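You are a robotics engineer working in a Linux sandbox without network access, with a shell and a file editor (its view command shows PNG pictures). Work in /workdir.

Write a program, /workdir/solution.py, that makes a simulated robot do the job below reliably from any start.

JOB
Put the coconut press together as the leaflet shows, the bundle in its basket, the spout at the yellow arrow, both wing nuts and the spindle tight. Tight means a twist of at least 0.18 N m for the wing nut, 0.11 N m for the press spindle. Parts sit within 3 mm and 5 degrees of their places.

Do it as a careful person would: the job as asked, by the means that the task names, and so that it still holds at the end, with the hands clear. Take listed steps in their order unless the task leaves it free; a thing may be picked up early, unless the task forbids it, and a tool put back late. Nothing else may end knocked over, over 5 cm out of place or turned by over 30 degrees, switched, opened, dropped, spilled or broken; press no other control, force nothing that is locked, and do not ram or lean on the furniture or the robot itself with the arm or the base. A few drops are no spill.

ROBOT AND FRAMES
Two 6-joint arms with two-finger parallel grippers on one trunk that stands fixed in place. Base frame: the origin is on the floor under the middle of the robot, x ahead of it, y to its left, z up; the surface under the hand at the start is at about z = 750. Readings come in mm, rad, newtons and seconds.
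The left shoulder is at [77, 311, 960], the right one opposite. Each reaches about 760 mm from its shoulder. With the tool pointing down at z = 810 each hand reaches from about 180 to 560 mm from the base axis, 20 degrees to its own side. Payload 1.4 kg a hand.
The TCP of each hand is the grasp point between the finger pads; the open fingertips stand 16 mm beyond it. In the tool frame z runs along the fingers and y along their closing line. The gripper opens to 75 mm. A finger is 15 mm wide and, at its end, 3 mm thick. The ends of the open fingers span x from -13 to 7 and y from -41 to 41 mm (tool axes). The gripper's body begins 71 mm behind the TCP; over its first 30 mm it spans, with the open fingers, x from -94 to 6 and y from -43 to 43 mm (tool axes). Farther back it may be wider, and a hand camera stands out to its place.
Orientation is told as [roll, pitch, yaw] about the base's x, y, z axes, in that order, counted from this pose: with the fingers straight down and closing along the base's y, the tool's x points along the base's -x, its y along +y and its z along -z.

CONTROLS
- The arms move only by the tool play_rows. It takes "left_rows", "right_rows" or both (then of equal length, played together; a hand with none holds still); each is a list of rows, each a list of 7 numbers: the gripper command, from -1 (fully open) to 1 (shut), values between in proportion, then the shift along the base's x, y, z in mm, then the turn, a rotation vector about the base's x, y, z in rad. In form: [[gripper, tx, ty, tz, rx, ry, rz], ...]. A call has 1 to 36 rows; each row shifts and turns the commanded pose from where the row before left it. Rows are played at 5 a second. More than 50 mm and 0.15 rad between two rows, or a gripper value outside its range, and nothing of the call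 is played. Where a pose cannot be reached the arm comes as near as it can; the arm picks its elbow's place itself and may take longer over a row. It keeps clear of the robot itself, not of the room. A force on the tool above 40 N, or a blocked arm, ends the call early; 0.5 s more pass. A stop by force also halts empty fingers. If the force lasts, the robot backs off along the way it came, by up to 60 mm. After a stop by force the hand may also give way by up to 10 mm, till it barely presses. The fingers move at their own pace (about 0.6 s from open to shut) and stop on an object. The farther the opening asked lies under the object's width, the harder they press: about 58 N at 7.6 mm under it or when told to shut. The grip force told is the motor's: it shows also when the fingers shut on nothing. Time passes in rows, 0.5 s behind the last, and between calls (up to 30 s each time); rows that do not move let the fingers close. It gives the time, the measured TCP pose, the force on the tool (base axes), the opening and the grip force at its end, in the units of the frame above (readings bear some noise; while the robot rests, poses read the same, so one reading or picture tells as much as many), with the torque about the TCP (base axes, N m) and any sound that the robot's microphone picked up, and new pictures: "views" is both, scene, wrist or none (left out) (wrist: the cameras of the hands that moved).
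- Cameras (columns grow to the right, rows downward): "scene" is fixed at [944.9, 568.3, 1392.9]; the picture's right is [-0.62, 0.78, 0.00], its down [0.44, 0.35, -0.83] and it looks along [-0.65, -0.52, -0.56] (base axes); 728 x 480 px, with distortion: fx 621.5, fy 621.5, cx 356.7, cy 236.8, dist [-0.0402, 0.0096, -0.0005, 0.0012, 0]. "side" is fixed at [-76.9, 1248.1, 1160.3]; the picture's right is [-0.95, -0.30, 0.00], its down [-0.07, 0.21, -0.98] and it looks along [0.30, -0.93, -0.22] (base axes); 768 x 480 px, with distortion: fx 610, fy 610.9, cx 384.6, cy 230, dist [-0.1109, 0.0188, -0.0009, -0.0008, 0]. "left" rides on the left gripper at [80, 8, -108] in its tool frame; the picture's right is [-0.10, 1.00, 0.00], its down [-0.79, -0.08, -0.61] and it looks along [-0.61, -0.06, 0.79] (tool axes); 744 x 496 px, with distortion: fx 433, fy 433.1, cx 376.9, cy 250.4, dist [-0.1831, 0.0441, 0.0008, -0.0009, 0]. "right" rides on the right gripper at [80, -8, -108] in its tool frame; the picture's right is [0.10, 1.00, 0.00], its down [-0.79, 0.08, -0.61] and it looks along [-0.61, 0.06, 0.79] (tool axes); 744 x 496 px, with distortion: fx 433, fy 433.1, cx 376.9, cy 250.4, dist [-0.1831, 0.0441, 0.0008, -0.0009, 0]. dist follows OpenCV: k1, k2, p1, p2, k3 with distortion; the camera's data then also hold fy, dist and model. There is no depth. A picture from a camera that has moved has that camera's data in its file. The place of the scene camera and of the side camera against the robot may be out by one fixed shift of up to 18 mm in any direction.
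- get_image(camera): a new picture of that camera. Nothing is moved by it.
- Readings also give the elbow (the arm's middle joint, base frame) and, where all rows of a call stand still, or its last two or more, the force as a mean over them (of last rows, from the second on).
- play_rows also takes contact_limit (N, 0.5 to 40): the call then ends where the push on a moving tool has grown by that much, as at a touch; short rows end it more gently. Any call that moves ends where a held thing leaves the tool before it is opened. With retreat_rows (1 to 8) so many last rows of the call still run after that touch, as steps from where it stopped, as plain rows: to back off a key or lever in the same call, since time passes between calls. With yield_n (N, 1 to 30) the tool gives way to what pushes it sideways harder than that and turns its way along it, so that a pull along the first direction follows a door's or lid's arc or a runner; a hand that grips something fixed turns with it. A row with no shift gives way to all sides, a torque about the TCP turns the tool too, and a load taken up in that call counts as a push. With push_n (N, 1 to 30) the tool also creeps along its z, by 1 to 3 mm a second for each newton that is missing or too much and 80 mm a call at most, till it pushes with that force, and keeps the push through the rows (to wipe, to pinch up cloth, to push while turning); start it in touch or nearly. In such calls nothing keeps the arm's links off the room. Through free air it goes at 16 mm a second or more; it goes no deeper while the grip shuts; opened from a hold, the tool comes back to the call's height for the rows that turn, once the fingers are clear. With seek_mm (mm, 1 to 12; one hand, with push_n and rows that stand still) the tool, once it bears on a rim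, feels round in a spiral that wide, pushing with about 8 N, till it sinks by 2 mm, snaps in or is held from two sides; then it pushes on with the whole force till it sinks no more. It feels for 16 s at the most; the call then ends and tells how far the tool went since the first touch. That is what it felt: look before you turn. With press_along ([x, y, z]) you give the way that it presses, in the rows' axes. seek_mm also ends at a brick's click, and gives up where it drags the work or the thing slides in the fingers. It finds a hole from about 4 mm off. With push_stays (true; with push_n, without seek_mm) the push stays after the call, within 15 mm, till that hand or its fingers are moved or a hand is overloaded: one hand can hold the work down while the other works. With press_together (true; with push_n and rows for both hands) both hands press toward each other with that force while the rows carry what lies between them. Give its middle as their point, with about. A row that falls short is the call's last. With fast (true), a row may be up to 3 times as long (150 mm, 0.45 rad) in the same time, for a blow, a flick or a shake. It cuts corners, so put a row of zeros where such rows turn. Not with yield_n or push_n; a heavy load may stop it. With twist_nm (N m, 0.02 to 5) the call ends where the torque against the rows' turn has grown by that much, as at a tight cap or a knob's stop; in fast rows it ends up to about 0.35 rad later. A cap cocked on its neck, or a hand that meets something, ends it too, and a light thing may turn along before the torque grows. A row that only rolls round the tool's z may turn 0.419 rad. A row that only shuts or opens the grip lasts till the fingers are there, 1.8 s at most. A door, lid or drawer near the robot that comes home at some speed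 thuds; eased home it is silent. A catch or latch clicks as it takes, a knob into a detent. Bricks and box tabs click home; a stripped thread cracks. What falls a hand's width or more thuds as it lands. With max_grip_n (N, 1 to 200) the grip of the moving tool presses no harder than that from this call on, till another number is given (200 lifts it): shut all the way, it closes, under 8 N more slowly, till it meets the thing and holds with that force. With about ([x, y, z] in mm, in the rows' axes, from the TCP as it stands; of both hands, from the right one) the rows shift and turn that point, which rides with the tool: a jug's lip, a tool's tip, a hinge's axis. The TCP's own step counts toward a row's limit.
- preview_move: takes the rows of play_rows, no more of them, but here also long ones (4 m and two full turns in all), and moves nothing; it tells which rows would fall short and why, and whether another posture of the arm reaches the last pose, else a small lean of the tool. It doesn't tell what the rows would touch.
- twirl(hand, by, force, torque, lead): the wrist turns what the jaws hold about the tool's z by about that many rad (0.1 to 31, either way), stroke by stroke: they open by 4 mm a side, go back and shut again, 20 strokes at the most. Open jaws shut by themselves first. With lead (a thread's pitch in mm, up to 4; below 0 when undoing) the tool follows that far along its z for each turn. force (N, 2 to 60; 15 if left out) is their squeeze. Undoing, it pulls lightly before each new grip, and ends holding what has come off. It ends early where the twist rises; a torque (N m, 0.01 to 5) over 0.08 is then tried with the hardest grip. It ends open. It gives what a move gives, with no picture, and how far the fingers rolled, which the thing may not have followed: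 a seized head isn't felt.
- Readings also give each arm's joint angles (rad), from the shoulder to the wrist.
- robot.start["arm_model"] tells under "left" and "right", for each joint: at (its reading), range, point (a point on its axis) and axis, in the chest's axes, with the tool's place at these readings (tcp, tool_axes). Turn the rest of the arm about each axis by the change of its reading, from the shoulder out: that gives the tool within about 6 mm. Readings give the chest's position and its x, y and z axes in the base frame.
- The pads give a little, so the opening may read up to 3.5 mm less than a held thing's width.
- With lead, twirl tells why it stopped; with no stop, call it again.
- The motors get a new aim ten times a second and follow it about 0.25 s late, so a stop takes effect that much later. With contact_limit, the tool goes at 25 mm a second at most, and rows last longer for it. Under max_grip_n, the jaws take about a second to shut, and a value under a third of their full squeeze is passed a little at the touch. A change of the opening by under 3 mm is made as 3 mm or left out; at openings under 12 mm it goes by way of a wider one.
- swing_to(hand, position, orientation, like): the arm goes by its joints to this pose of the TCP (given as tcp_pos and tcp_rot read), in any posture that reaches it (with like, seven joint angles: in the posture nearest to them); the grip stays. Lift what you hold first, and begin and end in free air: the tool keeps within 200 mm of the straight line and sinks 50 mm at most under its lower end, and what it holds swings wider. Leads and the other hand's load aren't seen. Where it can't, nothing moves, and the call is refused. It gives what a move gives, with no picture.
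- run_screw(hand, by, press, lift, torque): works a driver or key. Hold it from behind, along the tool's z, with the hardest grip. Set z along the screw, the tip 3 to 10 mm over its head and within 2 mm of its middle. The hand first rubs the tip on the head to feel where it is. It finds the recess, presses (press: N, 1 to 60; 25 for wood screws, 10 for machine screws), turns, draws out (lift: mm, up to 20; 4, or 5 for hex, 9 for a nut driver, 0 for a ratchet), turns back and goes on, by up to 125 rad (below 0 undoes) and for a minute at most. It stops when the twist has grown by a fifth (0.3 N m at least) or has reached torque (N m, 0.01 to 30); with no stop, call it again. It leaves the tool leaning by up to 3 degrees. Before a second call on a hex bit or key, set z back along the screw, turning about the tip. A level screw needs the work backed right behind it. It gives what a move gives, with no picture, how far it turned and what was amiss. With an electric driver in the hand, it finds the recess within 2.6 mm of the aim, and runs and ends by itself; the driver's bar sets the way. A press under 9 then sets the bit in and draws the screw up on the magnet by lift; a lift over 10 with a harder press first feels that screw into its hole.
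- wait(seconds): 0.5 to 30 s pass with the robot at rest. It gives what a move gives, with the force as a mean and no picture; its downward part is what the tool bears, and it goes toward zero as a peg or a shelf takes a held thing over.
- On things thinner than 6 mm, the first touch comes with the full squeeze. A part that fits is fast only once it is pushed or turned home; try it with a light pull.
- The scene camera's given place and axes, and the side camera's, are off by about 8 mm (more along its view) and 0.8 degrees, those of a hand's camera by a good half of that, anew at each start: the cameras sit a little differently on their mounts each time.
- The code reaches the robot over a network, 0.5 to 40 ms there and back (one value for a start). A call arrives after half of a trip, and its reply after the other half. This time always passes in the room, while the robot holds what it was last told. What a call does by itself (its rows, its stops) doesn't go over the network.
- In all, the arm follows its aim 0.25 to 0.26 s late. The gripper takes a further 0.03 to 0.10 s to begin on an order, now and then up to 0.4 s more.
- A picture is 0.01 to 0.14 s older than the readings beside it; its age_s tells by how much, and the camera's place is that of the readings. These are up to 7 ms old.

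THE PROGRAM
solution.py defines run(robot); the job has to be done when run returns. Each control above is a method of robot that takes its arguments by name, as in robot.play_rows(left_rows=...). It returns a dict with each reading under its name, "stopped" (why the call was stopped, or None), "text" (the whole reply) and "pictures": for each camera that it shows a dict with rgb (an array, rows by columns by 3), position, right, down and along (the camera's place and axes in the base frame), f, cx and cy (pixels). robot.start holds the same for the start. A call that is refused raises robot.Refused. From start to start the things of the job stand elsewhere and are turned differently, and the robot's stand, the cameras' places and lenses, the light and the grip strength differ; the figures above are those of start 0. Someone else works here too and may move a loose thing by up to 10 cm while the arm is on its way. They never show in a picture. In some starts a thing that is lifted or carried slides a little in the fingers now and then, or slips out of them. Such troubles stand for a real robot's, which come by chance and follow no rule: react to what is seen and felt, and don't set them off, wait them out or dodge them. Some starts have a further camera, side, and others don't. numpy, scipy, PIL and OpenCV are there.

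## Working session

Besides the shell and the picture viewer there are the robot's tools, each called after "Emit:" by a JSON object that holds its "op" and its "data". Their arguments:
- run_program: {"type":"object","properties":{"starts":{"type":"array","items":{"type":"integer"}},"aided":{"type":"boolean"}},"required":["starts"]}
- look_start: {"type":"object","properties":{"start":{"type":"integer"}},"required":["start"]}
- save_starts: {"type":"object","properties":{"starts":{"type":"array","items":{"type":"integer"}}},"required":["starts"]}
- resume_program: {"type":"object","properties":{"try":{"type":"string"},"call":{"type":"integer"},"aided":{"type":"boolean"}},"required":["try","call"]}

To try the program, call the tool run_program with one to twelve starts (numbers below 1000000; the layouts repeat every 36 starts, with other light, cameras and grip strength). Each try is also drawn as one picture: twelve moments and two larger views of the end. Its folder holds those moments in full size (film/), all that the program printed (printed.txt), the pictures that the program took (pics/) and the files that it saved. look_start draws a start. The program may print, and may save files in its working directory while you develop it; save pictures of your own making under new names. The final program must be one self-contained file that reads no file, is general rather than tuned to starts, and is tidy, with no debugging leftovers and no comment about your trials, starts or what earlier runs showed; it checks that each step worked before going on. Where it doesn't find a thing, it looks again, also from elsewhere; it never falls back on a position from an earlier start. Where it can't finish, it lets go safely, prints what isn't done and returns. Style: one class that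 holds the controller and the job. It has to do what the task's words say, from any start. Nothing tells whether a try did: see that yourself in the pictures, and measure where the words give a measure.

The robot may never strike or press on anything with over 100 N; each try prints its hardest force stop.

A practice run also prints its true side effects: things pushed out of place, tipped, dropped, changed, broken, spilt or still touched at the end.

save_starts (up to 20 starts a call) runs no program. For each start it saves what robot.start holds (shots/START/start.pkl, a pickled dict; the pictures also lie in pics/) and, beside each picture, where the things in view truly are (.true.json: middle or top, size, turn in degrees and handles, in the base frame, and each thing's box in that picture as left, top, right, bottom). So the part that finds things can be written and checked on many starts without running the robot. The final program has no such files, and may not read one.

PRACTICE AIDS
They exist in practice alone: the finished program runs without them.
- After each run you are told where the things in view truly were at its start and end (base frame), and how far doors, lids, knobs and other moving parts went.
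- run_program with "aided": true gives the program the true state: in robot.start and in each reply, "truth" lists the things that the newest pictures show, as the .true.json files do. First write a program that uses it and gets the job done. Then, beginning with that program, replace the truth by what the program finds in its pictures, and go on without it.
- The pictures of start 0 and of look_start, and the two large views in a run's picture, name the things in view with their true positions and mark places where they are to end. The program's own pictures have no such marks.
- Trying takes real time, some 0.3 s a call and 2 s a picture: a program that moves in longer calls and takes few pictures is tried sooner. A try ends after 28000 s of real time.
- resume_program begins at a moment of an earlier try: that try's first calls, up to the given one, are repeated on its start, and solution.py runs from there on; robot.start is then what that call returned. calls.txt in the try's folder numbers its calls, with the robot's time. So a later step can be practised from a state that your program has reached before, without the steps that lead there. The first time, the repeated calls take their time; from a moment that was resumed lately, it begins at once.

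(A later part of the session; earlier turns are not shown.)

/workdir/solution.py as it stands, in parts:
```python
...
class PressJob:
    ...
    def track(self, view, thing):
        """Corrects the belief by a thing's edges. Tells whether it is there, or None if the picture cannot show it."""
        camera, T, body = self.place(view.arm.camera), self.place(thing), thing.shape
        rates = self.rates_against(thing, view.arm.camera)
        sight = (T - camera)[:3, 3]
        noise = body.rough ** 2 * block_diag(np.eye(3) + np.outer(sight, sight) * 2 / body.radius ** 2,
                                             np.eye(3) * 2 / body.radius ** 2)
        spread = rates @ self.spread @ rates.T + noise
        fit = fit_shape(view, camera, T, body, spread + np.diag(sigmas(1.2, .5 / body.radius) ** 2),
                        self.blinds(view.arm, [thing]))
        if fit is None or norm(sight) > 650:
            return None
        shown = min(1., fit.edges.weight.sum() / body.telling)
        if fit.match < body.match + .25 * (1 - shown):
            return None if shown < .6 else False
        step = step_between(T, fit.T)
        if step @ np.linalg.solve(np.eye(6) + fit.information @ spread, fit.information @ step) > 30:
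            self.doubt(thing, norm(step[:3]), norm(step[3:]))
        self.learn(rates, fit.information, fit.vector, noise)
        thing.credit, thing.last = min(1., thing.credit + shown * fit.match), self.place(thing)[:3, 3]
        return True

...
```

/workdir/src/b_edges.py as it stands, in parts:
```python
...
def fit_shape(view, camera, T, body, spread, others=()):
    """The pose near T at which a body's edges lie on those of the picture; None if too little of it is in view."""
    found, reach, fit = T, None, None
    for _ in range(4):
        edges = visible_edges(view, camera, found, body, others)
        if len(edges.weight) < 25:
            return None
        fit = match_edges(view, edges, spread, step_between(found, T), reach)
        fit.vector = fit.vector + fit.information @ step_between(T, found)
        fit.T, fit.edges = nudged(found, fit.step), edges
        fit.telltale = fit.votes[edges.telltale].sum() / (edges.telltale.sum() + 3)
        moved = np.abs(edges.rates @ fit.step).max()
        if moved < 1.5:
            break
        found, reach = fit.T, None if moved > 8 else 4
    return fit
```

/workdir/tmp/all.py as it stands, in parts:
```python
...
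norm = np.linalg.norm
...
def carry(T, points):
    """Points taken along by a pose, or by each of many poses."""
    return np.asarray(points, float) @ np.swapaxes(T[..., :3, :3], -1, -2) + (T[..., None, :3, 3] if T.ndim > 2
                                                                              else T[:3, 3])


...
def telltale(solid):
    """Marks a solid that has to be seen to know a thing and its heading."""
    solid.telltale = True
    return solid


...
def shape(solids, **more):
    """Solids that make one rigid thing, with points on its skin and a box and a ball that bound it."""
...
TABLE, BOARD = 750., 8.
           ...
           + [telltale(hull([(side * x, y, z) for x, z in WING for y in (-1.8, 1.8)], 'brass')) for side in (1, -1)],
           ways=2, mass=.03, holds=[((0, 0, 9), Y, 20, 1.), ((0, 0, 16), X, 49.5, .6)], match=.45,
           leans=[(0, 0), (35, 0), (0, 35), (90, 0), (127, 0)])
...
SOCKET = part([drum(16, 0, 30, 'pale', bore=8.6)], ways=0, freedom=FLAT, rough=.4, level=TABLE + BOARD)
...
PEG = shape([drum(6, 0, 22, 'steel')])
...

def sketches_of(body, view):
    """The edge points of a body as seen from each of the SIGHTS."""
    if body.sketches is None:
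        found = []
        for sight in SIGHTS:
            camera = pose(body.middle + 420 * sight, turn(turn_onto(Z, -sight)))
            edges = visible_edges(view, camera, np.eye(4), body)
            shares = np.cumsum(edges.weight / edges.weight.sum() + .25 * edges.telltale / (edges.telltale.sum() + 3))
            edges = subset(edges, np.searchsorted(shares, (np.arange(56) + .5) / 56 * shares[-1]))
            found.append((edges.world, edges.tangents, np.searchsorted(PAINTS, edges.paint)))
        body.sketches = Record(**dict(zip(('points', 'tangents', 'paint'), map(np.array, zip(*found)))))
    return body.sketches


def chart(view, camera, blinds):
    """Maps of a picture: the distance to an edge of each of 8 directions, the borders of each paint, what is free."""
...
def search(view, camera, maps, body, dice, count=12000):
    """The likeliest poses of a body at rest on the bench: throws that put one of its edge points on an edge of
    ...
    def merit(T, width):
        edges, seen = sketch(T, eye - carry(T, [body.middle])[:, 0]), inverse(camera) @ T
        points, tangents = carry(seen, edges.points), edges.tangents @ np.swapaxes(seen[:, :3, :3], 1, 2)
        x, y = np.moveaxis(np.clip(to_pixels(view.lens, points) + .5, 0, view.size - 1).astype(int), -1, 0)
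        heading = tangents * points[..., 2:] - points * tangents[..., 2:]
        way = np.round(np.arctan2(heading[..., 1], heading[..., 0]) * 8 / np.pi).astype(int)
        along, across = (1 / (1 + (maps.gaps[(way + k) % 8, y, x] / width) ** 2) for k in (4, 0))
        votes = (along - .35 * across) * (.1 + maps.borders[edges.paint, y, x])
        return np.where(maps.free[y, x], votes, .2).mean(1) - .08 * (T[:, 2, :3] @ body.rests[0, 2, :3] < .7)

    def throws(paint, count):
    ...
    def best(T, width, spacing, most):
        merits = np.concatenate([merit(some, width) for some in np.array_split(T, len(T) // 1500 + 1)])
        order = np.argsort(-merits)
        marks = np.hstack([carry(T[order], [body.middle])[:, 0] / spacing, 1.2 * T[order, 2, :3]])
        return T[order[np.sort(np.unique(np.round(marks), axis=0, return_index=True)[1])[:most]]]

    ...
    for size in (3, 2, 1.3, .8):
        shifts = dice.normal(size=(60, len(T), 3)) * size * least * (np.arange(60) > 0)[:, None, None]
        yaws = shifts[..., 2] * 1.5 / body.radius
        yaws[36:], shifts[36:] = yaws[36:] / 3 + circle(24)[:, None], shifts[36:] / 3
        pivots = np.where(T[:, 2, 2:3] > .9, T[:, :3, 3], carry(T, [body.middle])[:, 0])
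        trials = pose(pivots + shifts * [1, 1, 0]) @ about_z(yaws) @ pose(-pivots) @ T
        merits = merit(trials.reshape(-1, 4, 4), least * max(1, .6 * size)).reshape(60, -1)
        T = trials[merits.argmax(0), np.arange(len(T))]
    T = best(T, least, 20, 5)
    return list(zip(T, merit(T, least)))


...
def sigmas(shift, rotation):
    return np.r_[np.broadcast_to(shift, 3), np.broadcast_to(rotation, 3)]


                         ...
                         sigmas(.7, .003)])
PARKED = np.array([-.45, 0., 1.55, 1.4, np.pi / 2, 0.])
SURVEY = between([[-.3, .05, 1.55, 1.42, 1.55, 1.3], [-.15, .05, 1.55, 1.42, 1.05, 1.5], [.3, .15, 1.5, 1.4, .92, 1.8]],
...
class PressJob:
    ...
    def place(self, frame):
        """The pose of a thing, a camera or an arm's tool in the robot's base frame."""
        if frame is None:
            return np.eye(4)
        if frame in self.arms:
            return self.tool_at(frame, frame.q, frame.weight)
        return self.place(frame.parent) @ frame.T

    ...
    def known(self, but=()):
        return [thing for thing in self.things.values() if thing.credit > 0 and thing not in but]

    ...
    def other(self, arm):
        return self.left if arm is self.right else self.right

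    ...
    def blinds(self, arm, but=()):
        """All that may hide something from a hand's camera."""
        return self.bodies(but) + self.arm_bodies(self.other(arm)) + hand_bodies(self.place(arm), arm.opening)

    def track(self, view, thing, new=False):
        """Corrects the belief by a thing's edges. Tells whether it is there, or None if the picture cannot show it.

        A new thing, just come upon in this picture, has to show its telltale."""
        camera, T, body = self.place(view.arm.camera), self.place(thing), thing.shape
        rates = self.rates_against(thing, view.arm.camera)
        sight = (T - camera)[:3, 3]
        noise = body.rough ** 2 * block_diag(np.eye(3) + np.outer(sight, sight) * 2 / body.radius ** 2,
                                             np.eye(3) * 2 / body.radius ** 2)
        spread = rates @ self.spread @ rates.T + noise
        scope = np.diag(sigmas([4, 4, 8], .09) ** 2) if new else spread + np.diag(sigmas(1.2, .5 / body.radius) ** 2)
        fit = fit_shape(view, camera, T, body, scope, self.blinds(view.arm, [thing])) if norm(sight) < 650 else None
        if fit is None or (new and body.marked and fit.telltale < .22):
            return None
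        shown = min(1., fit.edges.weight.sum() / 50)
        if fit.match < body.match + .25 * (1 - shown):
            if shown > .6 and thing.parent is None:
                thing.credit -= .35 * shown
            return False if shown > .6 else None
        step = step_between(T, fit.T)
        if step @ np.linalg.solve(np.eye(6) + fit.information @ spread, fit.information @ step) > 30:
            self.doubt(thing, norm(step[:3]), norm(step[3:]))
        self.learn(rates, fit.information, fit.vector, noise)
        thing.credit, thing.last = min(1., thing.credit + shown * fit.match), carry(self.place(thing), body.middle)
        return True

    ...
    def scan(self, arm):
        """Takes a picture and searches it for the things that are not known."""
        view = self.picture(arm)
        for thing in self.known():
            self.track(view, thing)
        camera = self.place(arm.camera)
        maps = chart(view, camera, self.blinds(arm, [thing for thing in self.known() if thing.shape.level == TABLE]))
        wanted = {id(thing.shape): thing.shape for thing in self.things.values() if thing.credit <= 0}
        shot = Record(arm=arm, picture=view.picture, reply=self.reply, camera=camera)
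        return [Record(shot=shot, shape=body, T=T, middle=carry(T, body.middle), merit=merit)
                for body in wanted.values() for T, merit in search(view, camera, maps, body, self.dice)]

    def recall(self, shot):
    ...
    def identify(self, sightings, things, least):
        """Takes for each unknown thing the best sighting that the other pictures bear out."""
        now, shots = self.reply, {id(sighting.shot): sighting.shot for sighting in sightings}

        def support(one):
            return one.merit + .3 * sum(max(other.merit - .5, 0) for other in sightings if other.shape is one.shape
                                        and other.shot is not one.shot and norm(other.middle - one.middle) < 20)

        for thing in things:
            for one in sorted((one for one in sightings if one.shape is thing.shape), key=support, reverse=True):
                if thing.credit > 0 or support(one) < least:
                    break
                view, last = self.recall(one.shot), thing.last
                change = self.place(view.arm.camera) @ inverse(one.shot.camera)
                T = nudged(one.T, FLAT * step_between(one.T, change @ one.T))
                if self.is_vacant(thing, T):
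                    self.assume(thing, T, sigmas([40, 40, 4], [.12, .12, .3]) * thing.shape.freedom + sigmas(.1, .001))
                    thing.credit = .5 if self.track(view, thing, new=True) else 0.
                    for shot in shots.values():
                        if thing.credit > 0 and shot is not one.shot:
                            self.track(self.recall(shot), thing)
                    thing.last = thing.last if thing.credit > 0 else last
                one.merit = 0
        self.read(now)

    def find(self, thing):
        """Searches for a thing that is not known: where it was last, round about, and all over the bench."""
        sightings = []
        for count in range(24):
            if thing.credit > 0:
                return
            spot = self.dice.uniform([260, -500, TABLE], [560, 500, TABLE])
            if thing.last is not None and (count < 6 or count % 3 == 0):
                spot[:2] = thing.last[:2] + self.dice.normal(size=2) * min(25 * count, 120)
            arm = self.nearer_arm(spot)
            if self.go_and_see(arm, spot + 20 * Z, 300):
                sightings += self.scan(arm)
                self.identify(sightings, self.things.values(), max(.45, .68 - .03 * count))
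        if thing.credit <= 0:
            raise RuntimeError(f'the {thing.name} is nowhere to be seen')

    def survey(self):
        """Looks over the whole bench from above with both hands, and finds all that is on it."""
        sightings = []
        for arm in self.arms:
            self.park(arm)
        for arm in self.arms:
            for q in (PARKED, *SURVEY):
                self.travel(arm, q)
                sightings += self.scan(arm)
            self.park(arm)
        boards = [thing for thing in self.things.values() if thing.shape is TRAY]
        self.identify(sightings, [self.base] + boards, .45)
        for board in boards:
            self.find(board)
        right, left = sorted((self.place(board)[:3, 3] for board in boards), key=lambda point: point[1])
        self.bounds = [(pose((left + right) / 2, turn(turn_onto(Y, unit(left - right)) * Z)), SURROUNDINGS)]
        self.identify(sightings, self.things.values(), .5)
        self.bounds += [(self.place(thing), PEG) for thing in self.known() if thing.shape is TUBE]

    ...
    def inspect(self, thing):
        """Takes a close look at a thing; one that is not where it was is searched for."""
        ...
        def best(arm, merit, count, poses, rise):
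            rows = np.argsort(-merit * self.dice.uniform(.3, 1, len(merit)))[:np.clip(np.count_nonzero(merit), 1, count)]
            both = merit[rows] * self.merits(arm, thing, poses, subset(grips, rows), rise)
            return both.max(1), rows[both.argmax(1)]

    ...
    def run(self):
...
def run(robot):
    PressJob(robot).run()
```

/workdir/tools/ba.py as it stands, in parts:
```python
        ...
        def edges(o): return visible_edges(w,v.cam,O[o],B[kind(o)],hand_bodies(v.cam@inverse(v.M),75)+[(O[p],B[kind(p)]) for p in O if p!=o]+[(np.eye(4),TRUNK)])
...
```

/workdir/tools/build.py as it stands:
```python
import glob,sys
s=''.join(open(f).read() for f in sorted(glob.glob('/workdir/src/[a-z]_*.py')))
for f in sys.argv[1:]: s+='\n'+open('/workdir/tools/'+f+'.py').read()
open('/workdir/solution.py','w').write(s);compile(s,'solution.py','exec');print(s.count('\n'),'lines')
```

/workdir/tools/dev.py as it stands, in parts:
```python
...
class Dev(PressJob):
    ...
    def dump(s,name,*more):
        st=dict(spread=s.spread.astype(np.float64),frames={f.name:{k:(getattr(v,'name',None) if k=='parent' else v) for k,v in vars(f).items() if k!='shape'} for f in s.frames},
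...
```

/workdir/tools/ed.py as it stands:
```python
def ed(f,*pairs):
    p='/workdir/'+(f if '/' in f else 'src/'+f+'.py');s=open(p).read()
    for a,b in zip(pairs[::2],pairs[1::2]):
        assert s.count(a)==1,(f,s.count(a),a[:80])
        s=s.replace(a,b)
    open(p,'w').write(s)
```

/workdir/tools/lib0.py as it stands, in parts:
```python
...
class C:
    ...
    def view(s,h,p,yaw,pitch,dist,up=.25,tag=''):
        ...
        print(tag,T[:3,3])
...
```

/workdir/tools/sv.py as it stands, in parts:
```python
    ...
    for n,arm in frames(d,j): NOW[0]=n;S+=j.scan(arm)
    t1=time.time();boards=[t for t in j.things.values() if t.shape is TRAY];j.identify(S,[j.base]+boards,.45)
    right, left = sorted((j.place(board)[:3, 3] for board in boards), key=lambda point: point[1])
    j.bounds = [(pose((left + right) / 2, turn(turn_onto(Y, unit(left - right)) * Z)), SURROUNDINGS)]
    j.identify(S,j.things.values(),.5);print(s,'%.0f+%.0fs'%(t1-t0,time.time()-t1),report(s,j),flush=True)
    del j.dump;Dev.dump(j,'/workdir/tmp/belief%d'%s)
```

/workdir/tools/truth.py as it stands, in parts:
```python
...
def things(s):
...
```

```bash
cd /workdir/tools && python3 - <<'E'
from ed import ed
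ed('b_edges',"""        fit.telltale = fit.votes[edges.telltale].sum() / (edges.telltale.sum() + 3)
        moved = np.abs(edges.rates @ fit.step).max()
        if moved < 1.5:
            break
        found, reach = fit.T, None if moved > 8 else 4
    return fit
""","""        moved = np.abs(edges.rates @ fit.step).max()
        if moved < 1.5:
            break
        found, reach = fit.T, None if moved > 8 else 4
    fit.telltale = fit.votes[edges.telltale].sum() / (edges.telltale.sum() + 3)
    fit.shown = min(1., edges.weight.sum() / 50)
    fit.margin = fit.match - body.match - .25 * (1 - fit.shown)
    return fit
""")
ed('e_search',"""    T = best(T, least, 20, 5)
    return list(zip(T, merit(T, least)))
""","""    T = best(T, least, 20, 6)
    return T[merit(T, least) > .4]
""","""        return np.where(maps.free[y, x], votes, .2).mean(1) - .08 * (T[:, 2, :3] @ body.rests[0, 2, :3] < .7)
""","""        return np.where(maps.free[y, x], votes, .2).mean(1) - .08 * has_fallen(body, T)
""","""def sketches_of(""",'''def has_fallen(body, T):
    return T[..., 2, :3] @ body.rests[0, 2, :3] < .7


def sketches_of(''')
ed('h_look','''        """Corrects the belief by a thing's edges. Tells whether it is there, or None if the picture cannot show it.

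        A new thing, just come upon in this picture, has to show its telltale."""
''','''        """Corrects the belief by a thing's edges. Tells whether it is there, or None if the picture cannot show it."""
''',"""        scope = np.diag(sigmas([4, 4, 8], .09) ** 2) if new else spread""","""        scope = FIRST_SCOPE if new else spread""",
"""        if fit is None or (new and body.marked and fit.telltale < .22):
            return None
        shown = min(1., fit.edges.weight.sum() / 50)
        if fit.match < body.match + .25 * (1 - shown):
            if shown > .6 and thing.parent is None:
                thing.credit -= .35 * shown
            return False if shown > .6 else None
""","""        if fit is None or (fit.margin < 0 and fit.shown < .6):
            return None
        if fit.margin < 0:
            thing.credit -= .35 * fit.shown * (thing.parent is None)
            return False
""","""        thing.credit, thing.last = min(1., thing.credit + shown * fit.match), carry(self.place(thing), body.middle)
""","""        thing.credit = min(1., thing.credit + fit.shown * fit.match)
        thing.last = carry(self.place(thing), body.middle)
""","""        maps = chart(view, camera, self.blinds(arm, [thing for thing in self.known() if thing.shape.level == TABLE]))
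        wanted = {id(thing.shape): thing.shape for thing in self.things.values() if thing.credit <= 0}
        shot = Record(arm=arm, picture=view.picture, reply=self.reply, camera=camera)
        return [Record(shot=shot, shape=body, T=T, middle=carry(T, body.middle), merit=merit)
                for body in wanted.values() for T, merit in search(view, camera, maps, body, self.dice)]
""","""        blinds = self.blinds(arm, [thing for thing in self.known() if thing.shape.level == TABLE])
        maps, sightings = chart(view, camera, blinds), []
        shot = Record(arm=arm, picture=view.picture, reply=self.reply, camera=camera)
        for body in {id(thing.shape): thing.shape for thing in self.things.values() if thing.credit <= 0}.values():
            for T in search(view, camera, maps, body, self.dice):
                fit = fit_shape(view, camera, T, body, FIRST_SCOPE, blinds)
                if fit and fit.margin > 0 and (fit.telltale > .22 or not body.marked):
                    sightings.append(Record(shot=shot, shape=body, T=T, middle=carry(T, body.middle),
                                            merit=fit.margin * fit.shown - .15 * has_fallen(body, T)))
        return sightings
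""","""            return one.merit + .3 * sum(max(other.merit - .5, 0) for other in sightings if other.shape is one.shape
                                        and other.shot is not one.shot and norm(other.middle - one.middle) < 20)
""","""            return one.merit + .2 * max([0] + [other.merit for other in sightings if other.shape is one.shape
                                               and other.shot is not one.shot and norm(other.middle - one.middle) < 20])
""","max(.45, .68 - .03 * count))","max(0., .2 - .03 * count))","[self.base] + boards, .45)","[self.base] + boards, .1)","self.things.values(), .5)","self.things.values(), .1)",
"                one.merit = 0\n","                one.merit = -1\n")
ed('f_belief',"PARKED = np.array(","FIRST_SCOPE = np.diag(sigmas([4, 4, 8], .09) ** 2)\nPARKED = np.array(")
ed('tools/sv.py',"boards,.45)","boards,.1)","j.things.values(),.5)","j.things.values(),.1)")
E
(WD=w0 python3 sv.py /workdir/runs/023_start{0,1,2,3,4,5} > ../tmp/o0 2>&1 & WD=w1 python3 sv.py /workdir/runs/023_start{6,7,8,9,10,11} > ../tmp/o1 2>&1; wait); cat ../tmp/o0 ../tmp/o1 | cut -c1-330
```

```text
0 36+3s  | second board d592 y85 c0.5 | spindle MISSING | second nut MISSING | socket MISSING
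1 32+3s  | first board d439 y-11 c1.0 | second nut d5 y-0 c0.8 | socket MISSING
2 37+3s  | base d15 y1 c1.0 | first board d409 y-85 c1.0 | second board d12 y-1 c0.8 | pan d9 y-0 c0.7 | first tube d15 y0 c1.0 | second tube d12 y0 c1.0 | beam d13 y-1 c0.7 | spindle d14 y2 c1.0 | first nut d13 y1 c1.0 | second nut d13 y1 c1.0 | socket d15 y0 c1.0
3 38+3s  | socket MISSING
4 37+3s  | socket MISSING
5 35+3s  | second nut MISSING | socket MISSING
6 39+3s  | base d10 y0 c1.0 | first board d11 y0 c1.0 | bundle d12 y0 c1.0 | plate d11 y0 c1.0 | first tube d12 y0 c1.0 | second tube d12 y0 c1.0 | spindle d11 y1 c1.0 | socket MISSING
7 33+3s  | second tube d4 y0 c0.9
8 38+3s  | first tube d6 y0 c0.5 | second tube MISSING | socket MISSING
9 40+3s  | socket MISSING
10 39+3s  | first board d73 y88 c1.0 | second tube d11 y0 c1.0 | socket MISSING
11 33+3s 
```

```bash
cd /workdir/tools && python3 - <<'E'
from ed import ed
ed('e_search',"""    T = best(T, least, 20, 6)
    return T[merit(T, least) > .4]
""","""    T = best(T, least, 20, 6)
    return zip(T, merit(T, least))
""")
ed('h_look',"""            for T in search(view, camera, maps, body, self.dice):
                fit = fit_shape(view, camera, T, body, FIRST_SCOPE, blinds)
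""","""            for T, merit in search(view, camera, maps, body, self.dice):
                fit = merit > .4 and fit_shape(view, camera, T, body, FIRST_SCOPE, blinds)
""","merit=fit.margin * fit.shown - .15 * has_fallen(body, T)))","merit=merit + fit.margin - .1 * has_fallen(body, T)))",
"max(0., .2 - .03 * count))","max(.5, .8 - .05 * count))","[self.base] + boards, .1)","[self.base] + boards, .6)","self.things.values(), .1)","self.things.values(), .58)")
ed('tools/sv.py',"boards,.1)","boards,.6)","j.things.values(),.1)","j.things.values(),.58)")
E
(WD=w0 python3 sv.py /workdir/runs/023_start{0,1,2,3,4,5} > ../tmp/o0 2>&1 & WD=w1 python3 sv.py /workdir/runs/023_start{6,7,8,9,10,11} > ../tmp/o1 2>&1; wait); cat ../tmp/o0 ../tmp/o1 | cut -c1-330
```

```text
0 38+3s 
1 34+3s  | second nut d4 y-0 c0.8
2 34+3s  | base d19 y0 c1.0 | first board d411 y-85 c1.0 | second board d18 y-0 c1.0 | pan d20 y0 c1.0 | basket d15 y0 c1.0 | bundle d13 y0 c1.0 | plate d13 y0 c1.0 | first tube d20 y0 c1.0 | second tube d20 y0 c0.9 | beam d19 y-0 c1.0 | spindle d25 y-2 c0.7 | first nut d18 y0 c1.0 | second nut d18 y0 c1.0 | socket d19 y0 c1.0
3 35+3s 
4 35+3s 
5 33+2s  | first nut d3 y0 c0.7 | second nut MISSING | socket MISSING
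6 42+3s  | first board d10 y0 c1.0 | bundle d11 y0 c1.0 | plate d11 y0 c1.0 | first tube d11 y0 c1.0 | second tube d12 y0 c1.0 | socket MISSING
7 35+3s 
8 37+3s  | first tube d8 y0 c0.5 | second tube d231 y0 c1.0 | socket MISSING
9 37+3s  | socket MISSING
10 36+3s  | socket d6 y0 c0.9
11 32+3s 
```

```bash
cd /workdir/tmp; sec(){ awk -v s="START $2\$" '/START/{on=($0~s)} on' $1/log.txt; }; sec w0 2 | grep board | head -24 | cut -c1-130; echo; sec w0 5 | grep nut | head -20| cut -c1-130; echo; sec w1 8 | grep tube | head -20| cut -c1-130
```

```text
  20    0.0   NEW l first board True m0.95 w76 t0.00 [-4.2 12.1 -1.9 11.6 1.6 5.9] -> [733.9 176.1 750. ] y-85.8 l0.1
  20    0.0  see l first board True m0.58 w44 t0.00 [-1.6 -1.8 0.4 0.8 -0.0 -2.8] -> [733.4 175.  750. ] y-87.3 l0.1
  20    0.0  see l first board True m0.51 w184 t0.00 [-0.5 -5.1 0.5 0.1 0.2 -1.9] -> [733.2 172.6 750. ] y-88.1 l0.1
  20    0.0   NEW l second board True m0.80 w90 t0.00 [3.9 0.3 -15.2 5.1 -2.4 2.7] -> [ 427.8 -235.   750. ] y-88.3 l0.0
  20    0.0  see r second board False m0.04 w297 t0.00 [5.6 1.9 1.7 -0.8 -0.3 1.2] -> [ 427.8 -235.   750. ] y-88.3 l0.0
  20    0.0  see r second board False m0.28 w135 t0.00 [-1.9 26.5 4.6 0.4 -0.2 2.6] -> [ 427.8 -235.   750. ] y-88.3 l0.0
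  20    0.0   NEW r second board True m0.63 w280 t0.00 [1.8 -0.3 5.0 0.8 -0.3 -0.4] -> [ 414.2 -182.2  750. ] y4.7 l0.0
  20    0.0  see r second board True m0.62 w206 t0.00 [-12.2 -3.4 5.4 0.3 -0.9 -0.2] -> [ 406.2 -183.5  750. ] y4.1 l0.0
  20    0.0  see l second board True m0.87 w157 t0.00 [-10.1 -37.1 3.0 0.1 0.0 -4.2] -> [ 396.8 -223.3  750. ] y-0.1 l0.0
  20    0.0  see l second board True m0.85 w93 t0.00 [0.1 1.6 3.2 -0.4 0.1 0.2] -> [ 396.9 -223.4  750. ] y-0.0 l0.0
  20    0.0  see r second board False m0.19 w123 t0.00 [18.1 -4.9 -3.2 0.0 -0.2 3.5] -> [ 396.9 -223.4  750. ] y-0.0 l0.0
  20    0.0  see r second board True m0.52 w248 t0.00 [14.4 25.5 -4.9 0.6 -0.6 2.8] -> [ 409.5 -199.3  750. ] y2.5 l0.0
  20    0.0  see r second board True m0.67 w156 t0.00 [-5.7 8.0 2.4 0.1 0.3 1.7] -> [ 405.6 -195.6  750. ] y3.1 l0.0

  19    0.0   NEW r first nut True m0.75 w50 t0.60 [2.4 3.7 -0.8 0.7 2.0 0.4] -> [ 342.7 -225.8  754.4] y-6.5 l1.7
  19    0.0  see r first nut True m0.64 w51 t0.49 [0.0 -1.3 1.1 0.2 0.5 -0.5] -> [ 342.7 -226.7  755.1] y-6.8 l1.9
  19    0.0  see r first nut True m0.55 w38 t0.55 [0.6 0.1 0.4 -0.2 0.5 0.3] -> [ 342.9 -226.6  755.2] y-6.6 l2.2
  19    0.0  see r first nut False m0.48 w44 t0.47 [-0.1 -0.1 1.2 -0.3 0.2 0.4] -> [ 342.9 -226.6  755.2] y-6.6 l2.2

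  21    0.0   NEW r first tube True m0.84 w59 t0.00 [2.8 3.4 0.5 -0.3 0.6 0.0] -> [ 643.4 -183.3  753.4] y139.0 l1.1
  21    0.0   NEW r second tube None m0.29 w24 t0.00 [0.2 1.7 4.1 -0.5 1.7 -0.0] -> [ 662.7 -180.   756. ] y-38.6 l0.0
  21    0.0   NEW r second tube False m0.29 w41 t0.00 [0.4 2.7 8.9 -1.6 0.8 -0.2] -> [ 680.8 -172.7  756. ] y94.3 l0.0
  21    0.0   NEW r second tube True m0.77 w48 t0.00 [3.3 -5.3 -22.9 1.9 -0.2 3.5] -> [ 498.5 -427.5  754.5] y178.7 l87.5
  21    0.0  see r second tube False m0.51 w38 t0.00 [-5.0 4.6 -3.9 -1.1 -0.3 -1.7] -> [ 498.5 -427.5  754.5] y178.7 l87.5
  21    0.0  see r second tube False m0.45 w57 t0.00 [-6.5 2.1 -1.8 -0.8 -0.6 -1.4] -> [ 498.5 -427.5  754.5] y178.7 l87.5
  21    0.0   NEW r second tube True m0.76 w49 t0.00 [2.4 -4.6 -23.9 2.4 -0.2 2.8] -> [ 499.6 -427.3  754.7] y179.0 l87.2
  21    0.0  see r second tube True m0.56 w48 t0.00 [-5.9 4.3 -3.5 -1.2 -0.1 -1.8] -> [ 498.5 -425.3  754.4] y177.3 l89.0
  21    0.0  see r second tube True m0.45 w56 t0.00 [-0.8 2.6 -2.7 -0.0 0.3 0.0] -> [ 498.5 -425.1  752.5] y177.3 l89.1
  21    0.0  see r second tube True m0.45 w58 t0.00 [-2.4 -0.1 -0.4 -0.0 -0.3 -0.4] -> [ 497.6 -424.9  753.2] y177.0 l89.4
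```

```bash
cd /workdir/tools && python3 - <<'E'
from ed import ed
ed('h_look',"""                    sightings.append(Record(shot=shot, shape=body, T=T, middle=carry(T, body.middle),
                                            merit=merit + fit.margin - .1 * has_fallen(body, T)))
""","""                    merit += fit.margin * min(fit.shown, .8 * fit.edges.weight.sum() / body.radius)
                    merit -= .1 * has_fallen(body, T) + .05 * max(fit.surprise - 2, 0)
                    sightings.append(Record(shot=shot, shape=body, T=T, middle=carry(T, body.middle), merit=merit))
""","thing.credit + fit.shown * fit.match)","thing.credit + 2 * fit.shown * fit.margin)",
"""        self.bounds += [(self.place(thing), PEG)""","""        for thing in self.things.values():
            if thing.credit < 1 and thing.shape is not SOCKET:
                self.inspect(thing)
        self.bounds += [(self.place(thing), PEG)""")
ed('d_parts',"49.5, .6)], match=.45,","49.5, .6)], match=.4,")
E
(WD=w0 python3 sv.py /workdir/runs/023_start{0,1,2,3,4,5} > ../tmp/o0 2>&1 & WD=w1 python3 sv.py /workdir/runs/023_start{6,7,8,9,10,11} > ../tmp/o1 2>&1; wait); cat ../tmp/o0 ../tmp/o1 | cut -c1-330; cat e10.py
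```

```text
0 39+3s  | second tube d2 y0 c0.8
1 36+3s 
2 36+3s  | base d19 y1 c1.0 | first board d17 y1 c1.0 | pan d23 y1 c1.0 | plate d11 y0 c1.0 | first tube d20 y0 c1.0 | second tube d20 y0 c0.8 | beam d16 y1 c1.0 | spindle d24 y-1 c0.4 | first nut d15 y1 c1.0 | second nut d15 y1 c1.0 | socket d19 y0 c1.0
3 35+3s  | spindle d5 y2 c0.7
4 37+3s 
5 35+3s  | second nut MISSING | socket MISSING
6 44+3s  | first board d10 y-0 c1.0 | bundle d11 y0 c1.0 | plate d10 y0 c1.0 | first tube d11 y0 c1.0 | second tube d11 y0 c1.0 | first nut d6 y0 c0.8 | socket MISSING
7 36+3s 
8 38+2s  | first tube d6 y0 c0.5 | second tube MISSING | socket MISSING
9 37+3s  | socket MISSING
10 38+3s  | socket d6 y0 c0.7
11 34+3s  | spindle d5 y-0 c0.6
def main(j):
    for arm in j.arms:
        j.picture(arm)
    for arm in j.arms:
        j.park(j.other(arm))
        for x,y in ((430,0),(400,200),(400,400),(280,300),(540,300)):
            q=j.viewpoint(arm,[x,y*arm.side,TABLE],420)
            if q is None: say('no viewpoint');continue
            j.travel(arm,q);j.picture(arm);say(q,j.place(arm.camera)[:3,3],arm.mounted)
```

```bash
cd /workdir/tools && cat > e11.py <<'E'
def main(j):
    j.survey();j.dump('belief')
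E
cat > full.py <<'E'
def main(j): j.run()
E
python3 build.py dev e11
```

```text
1807 lines
```

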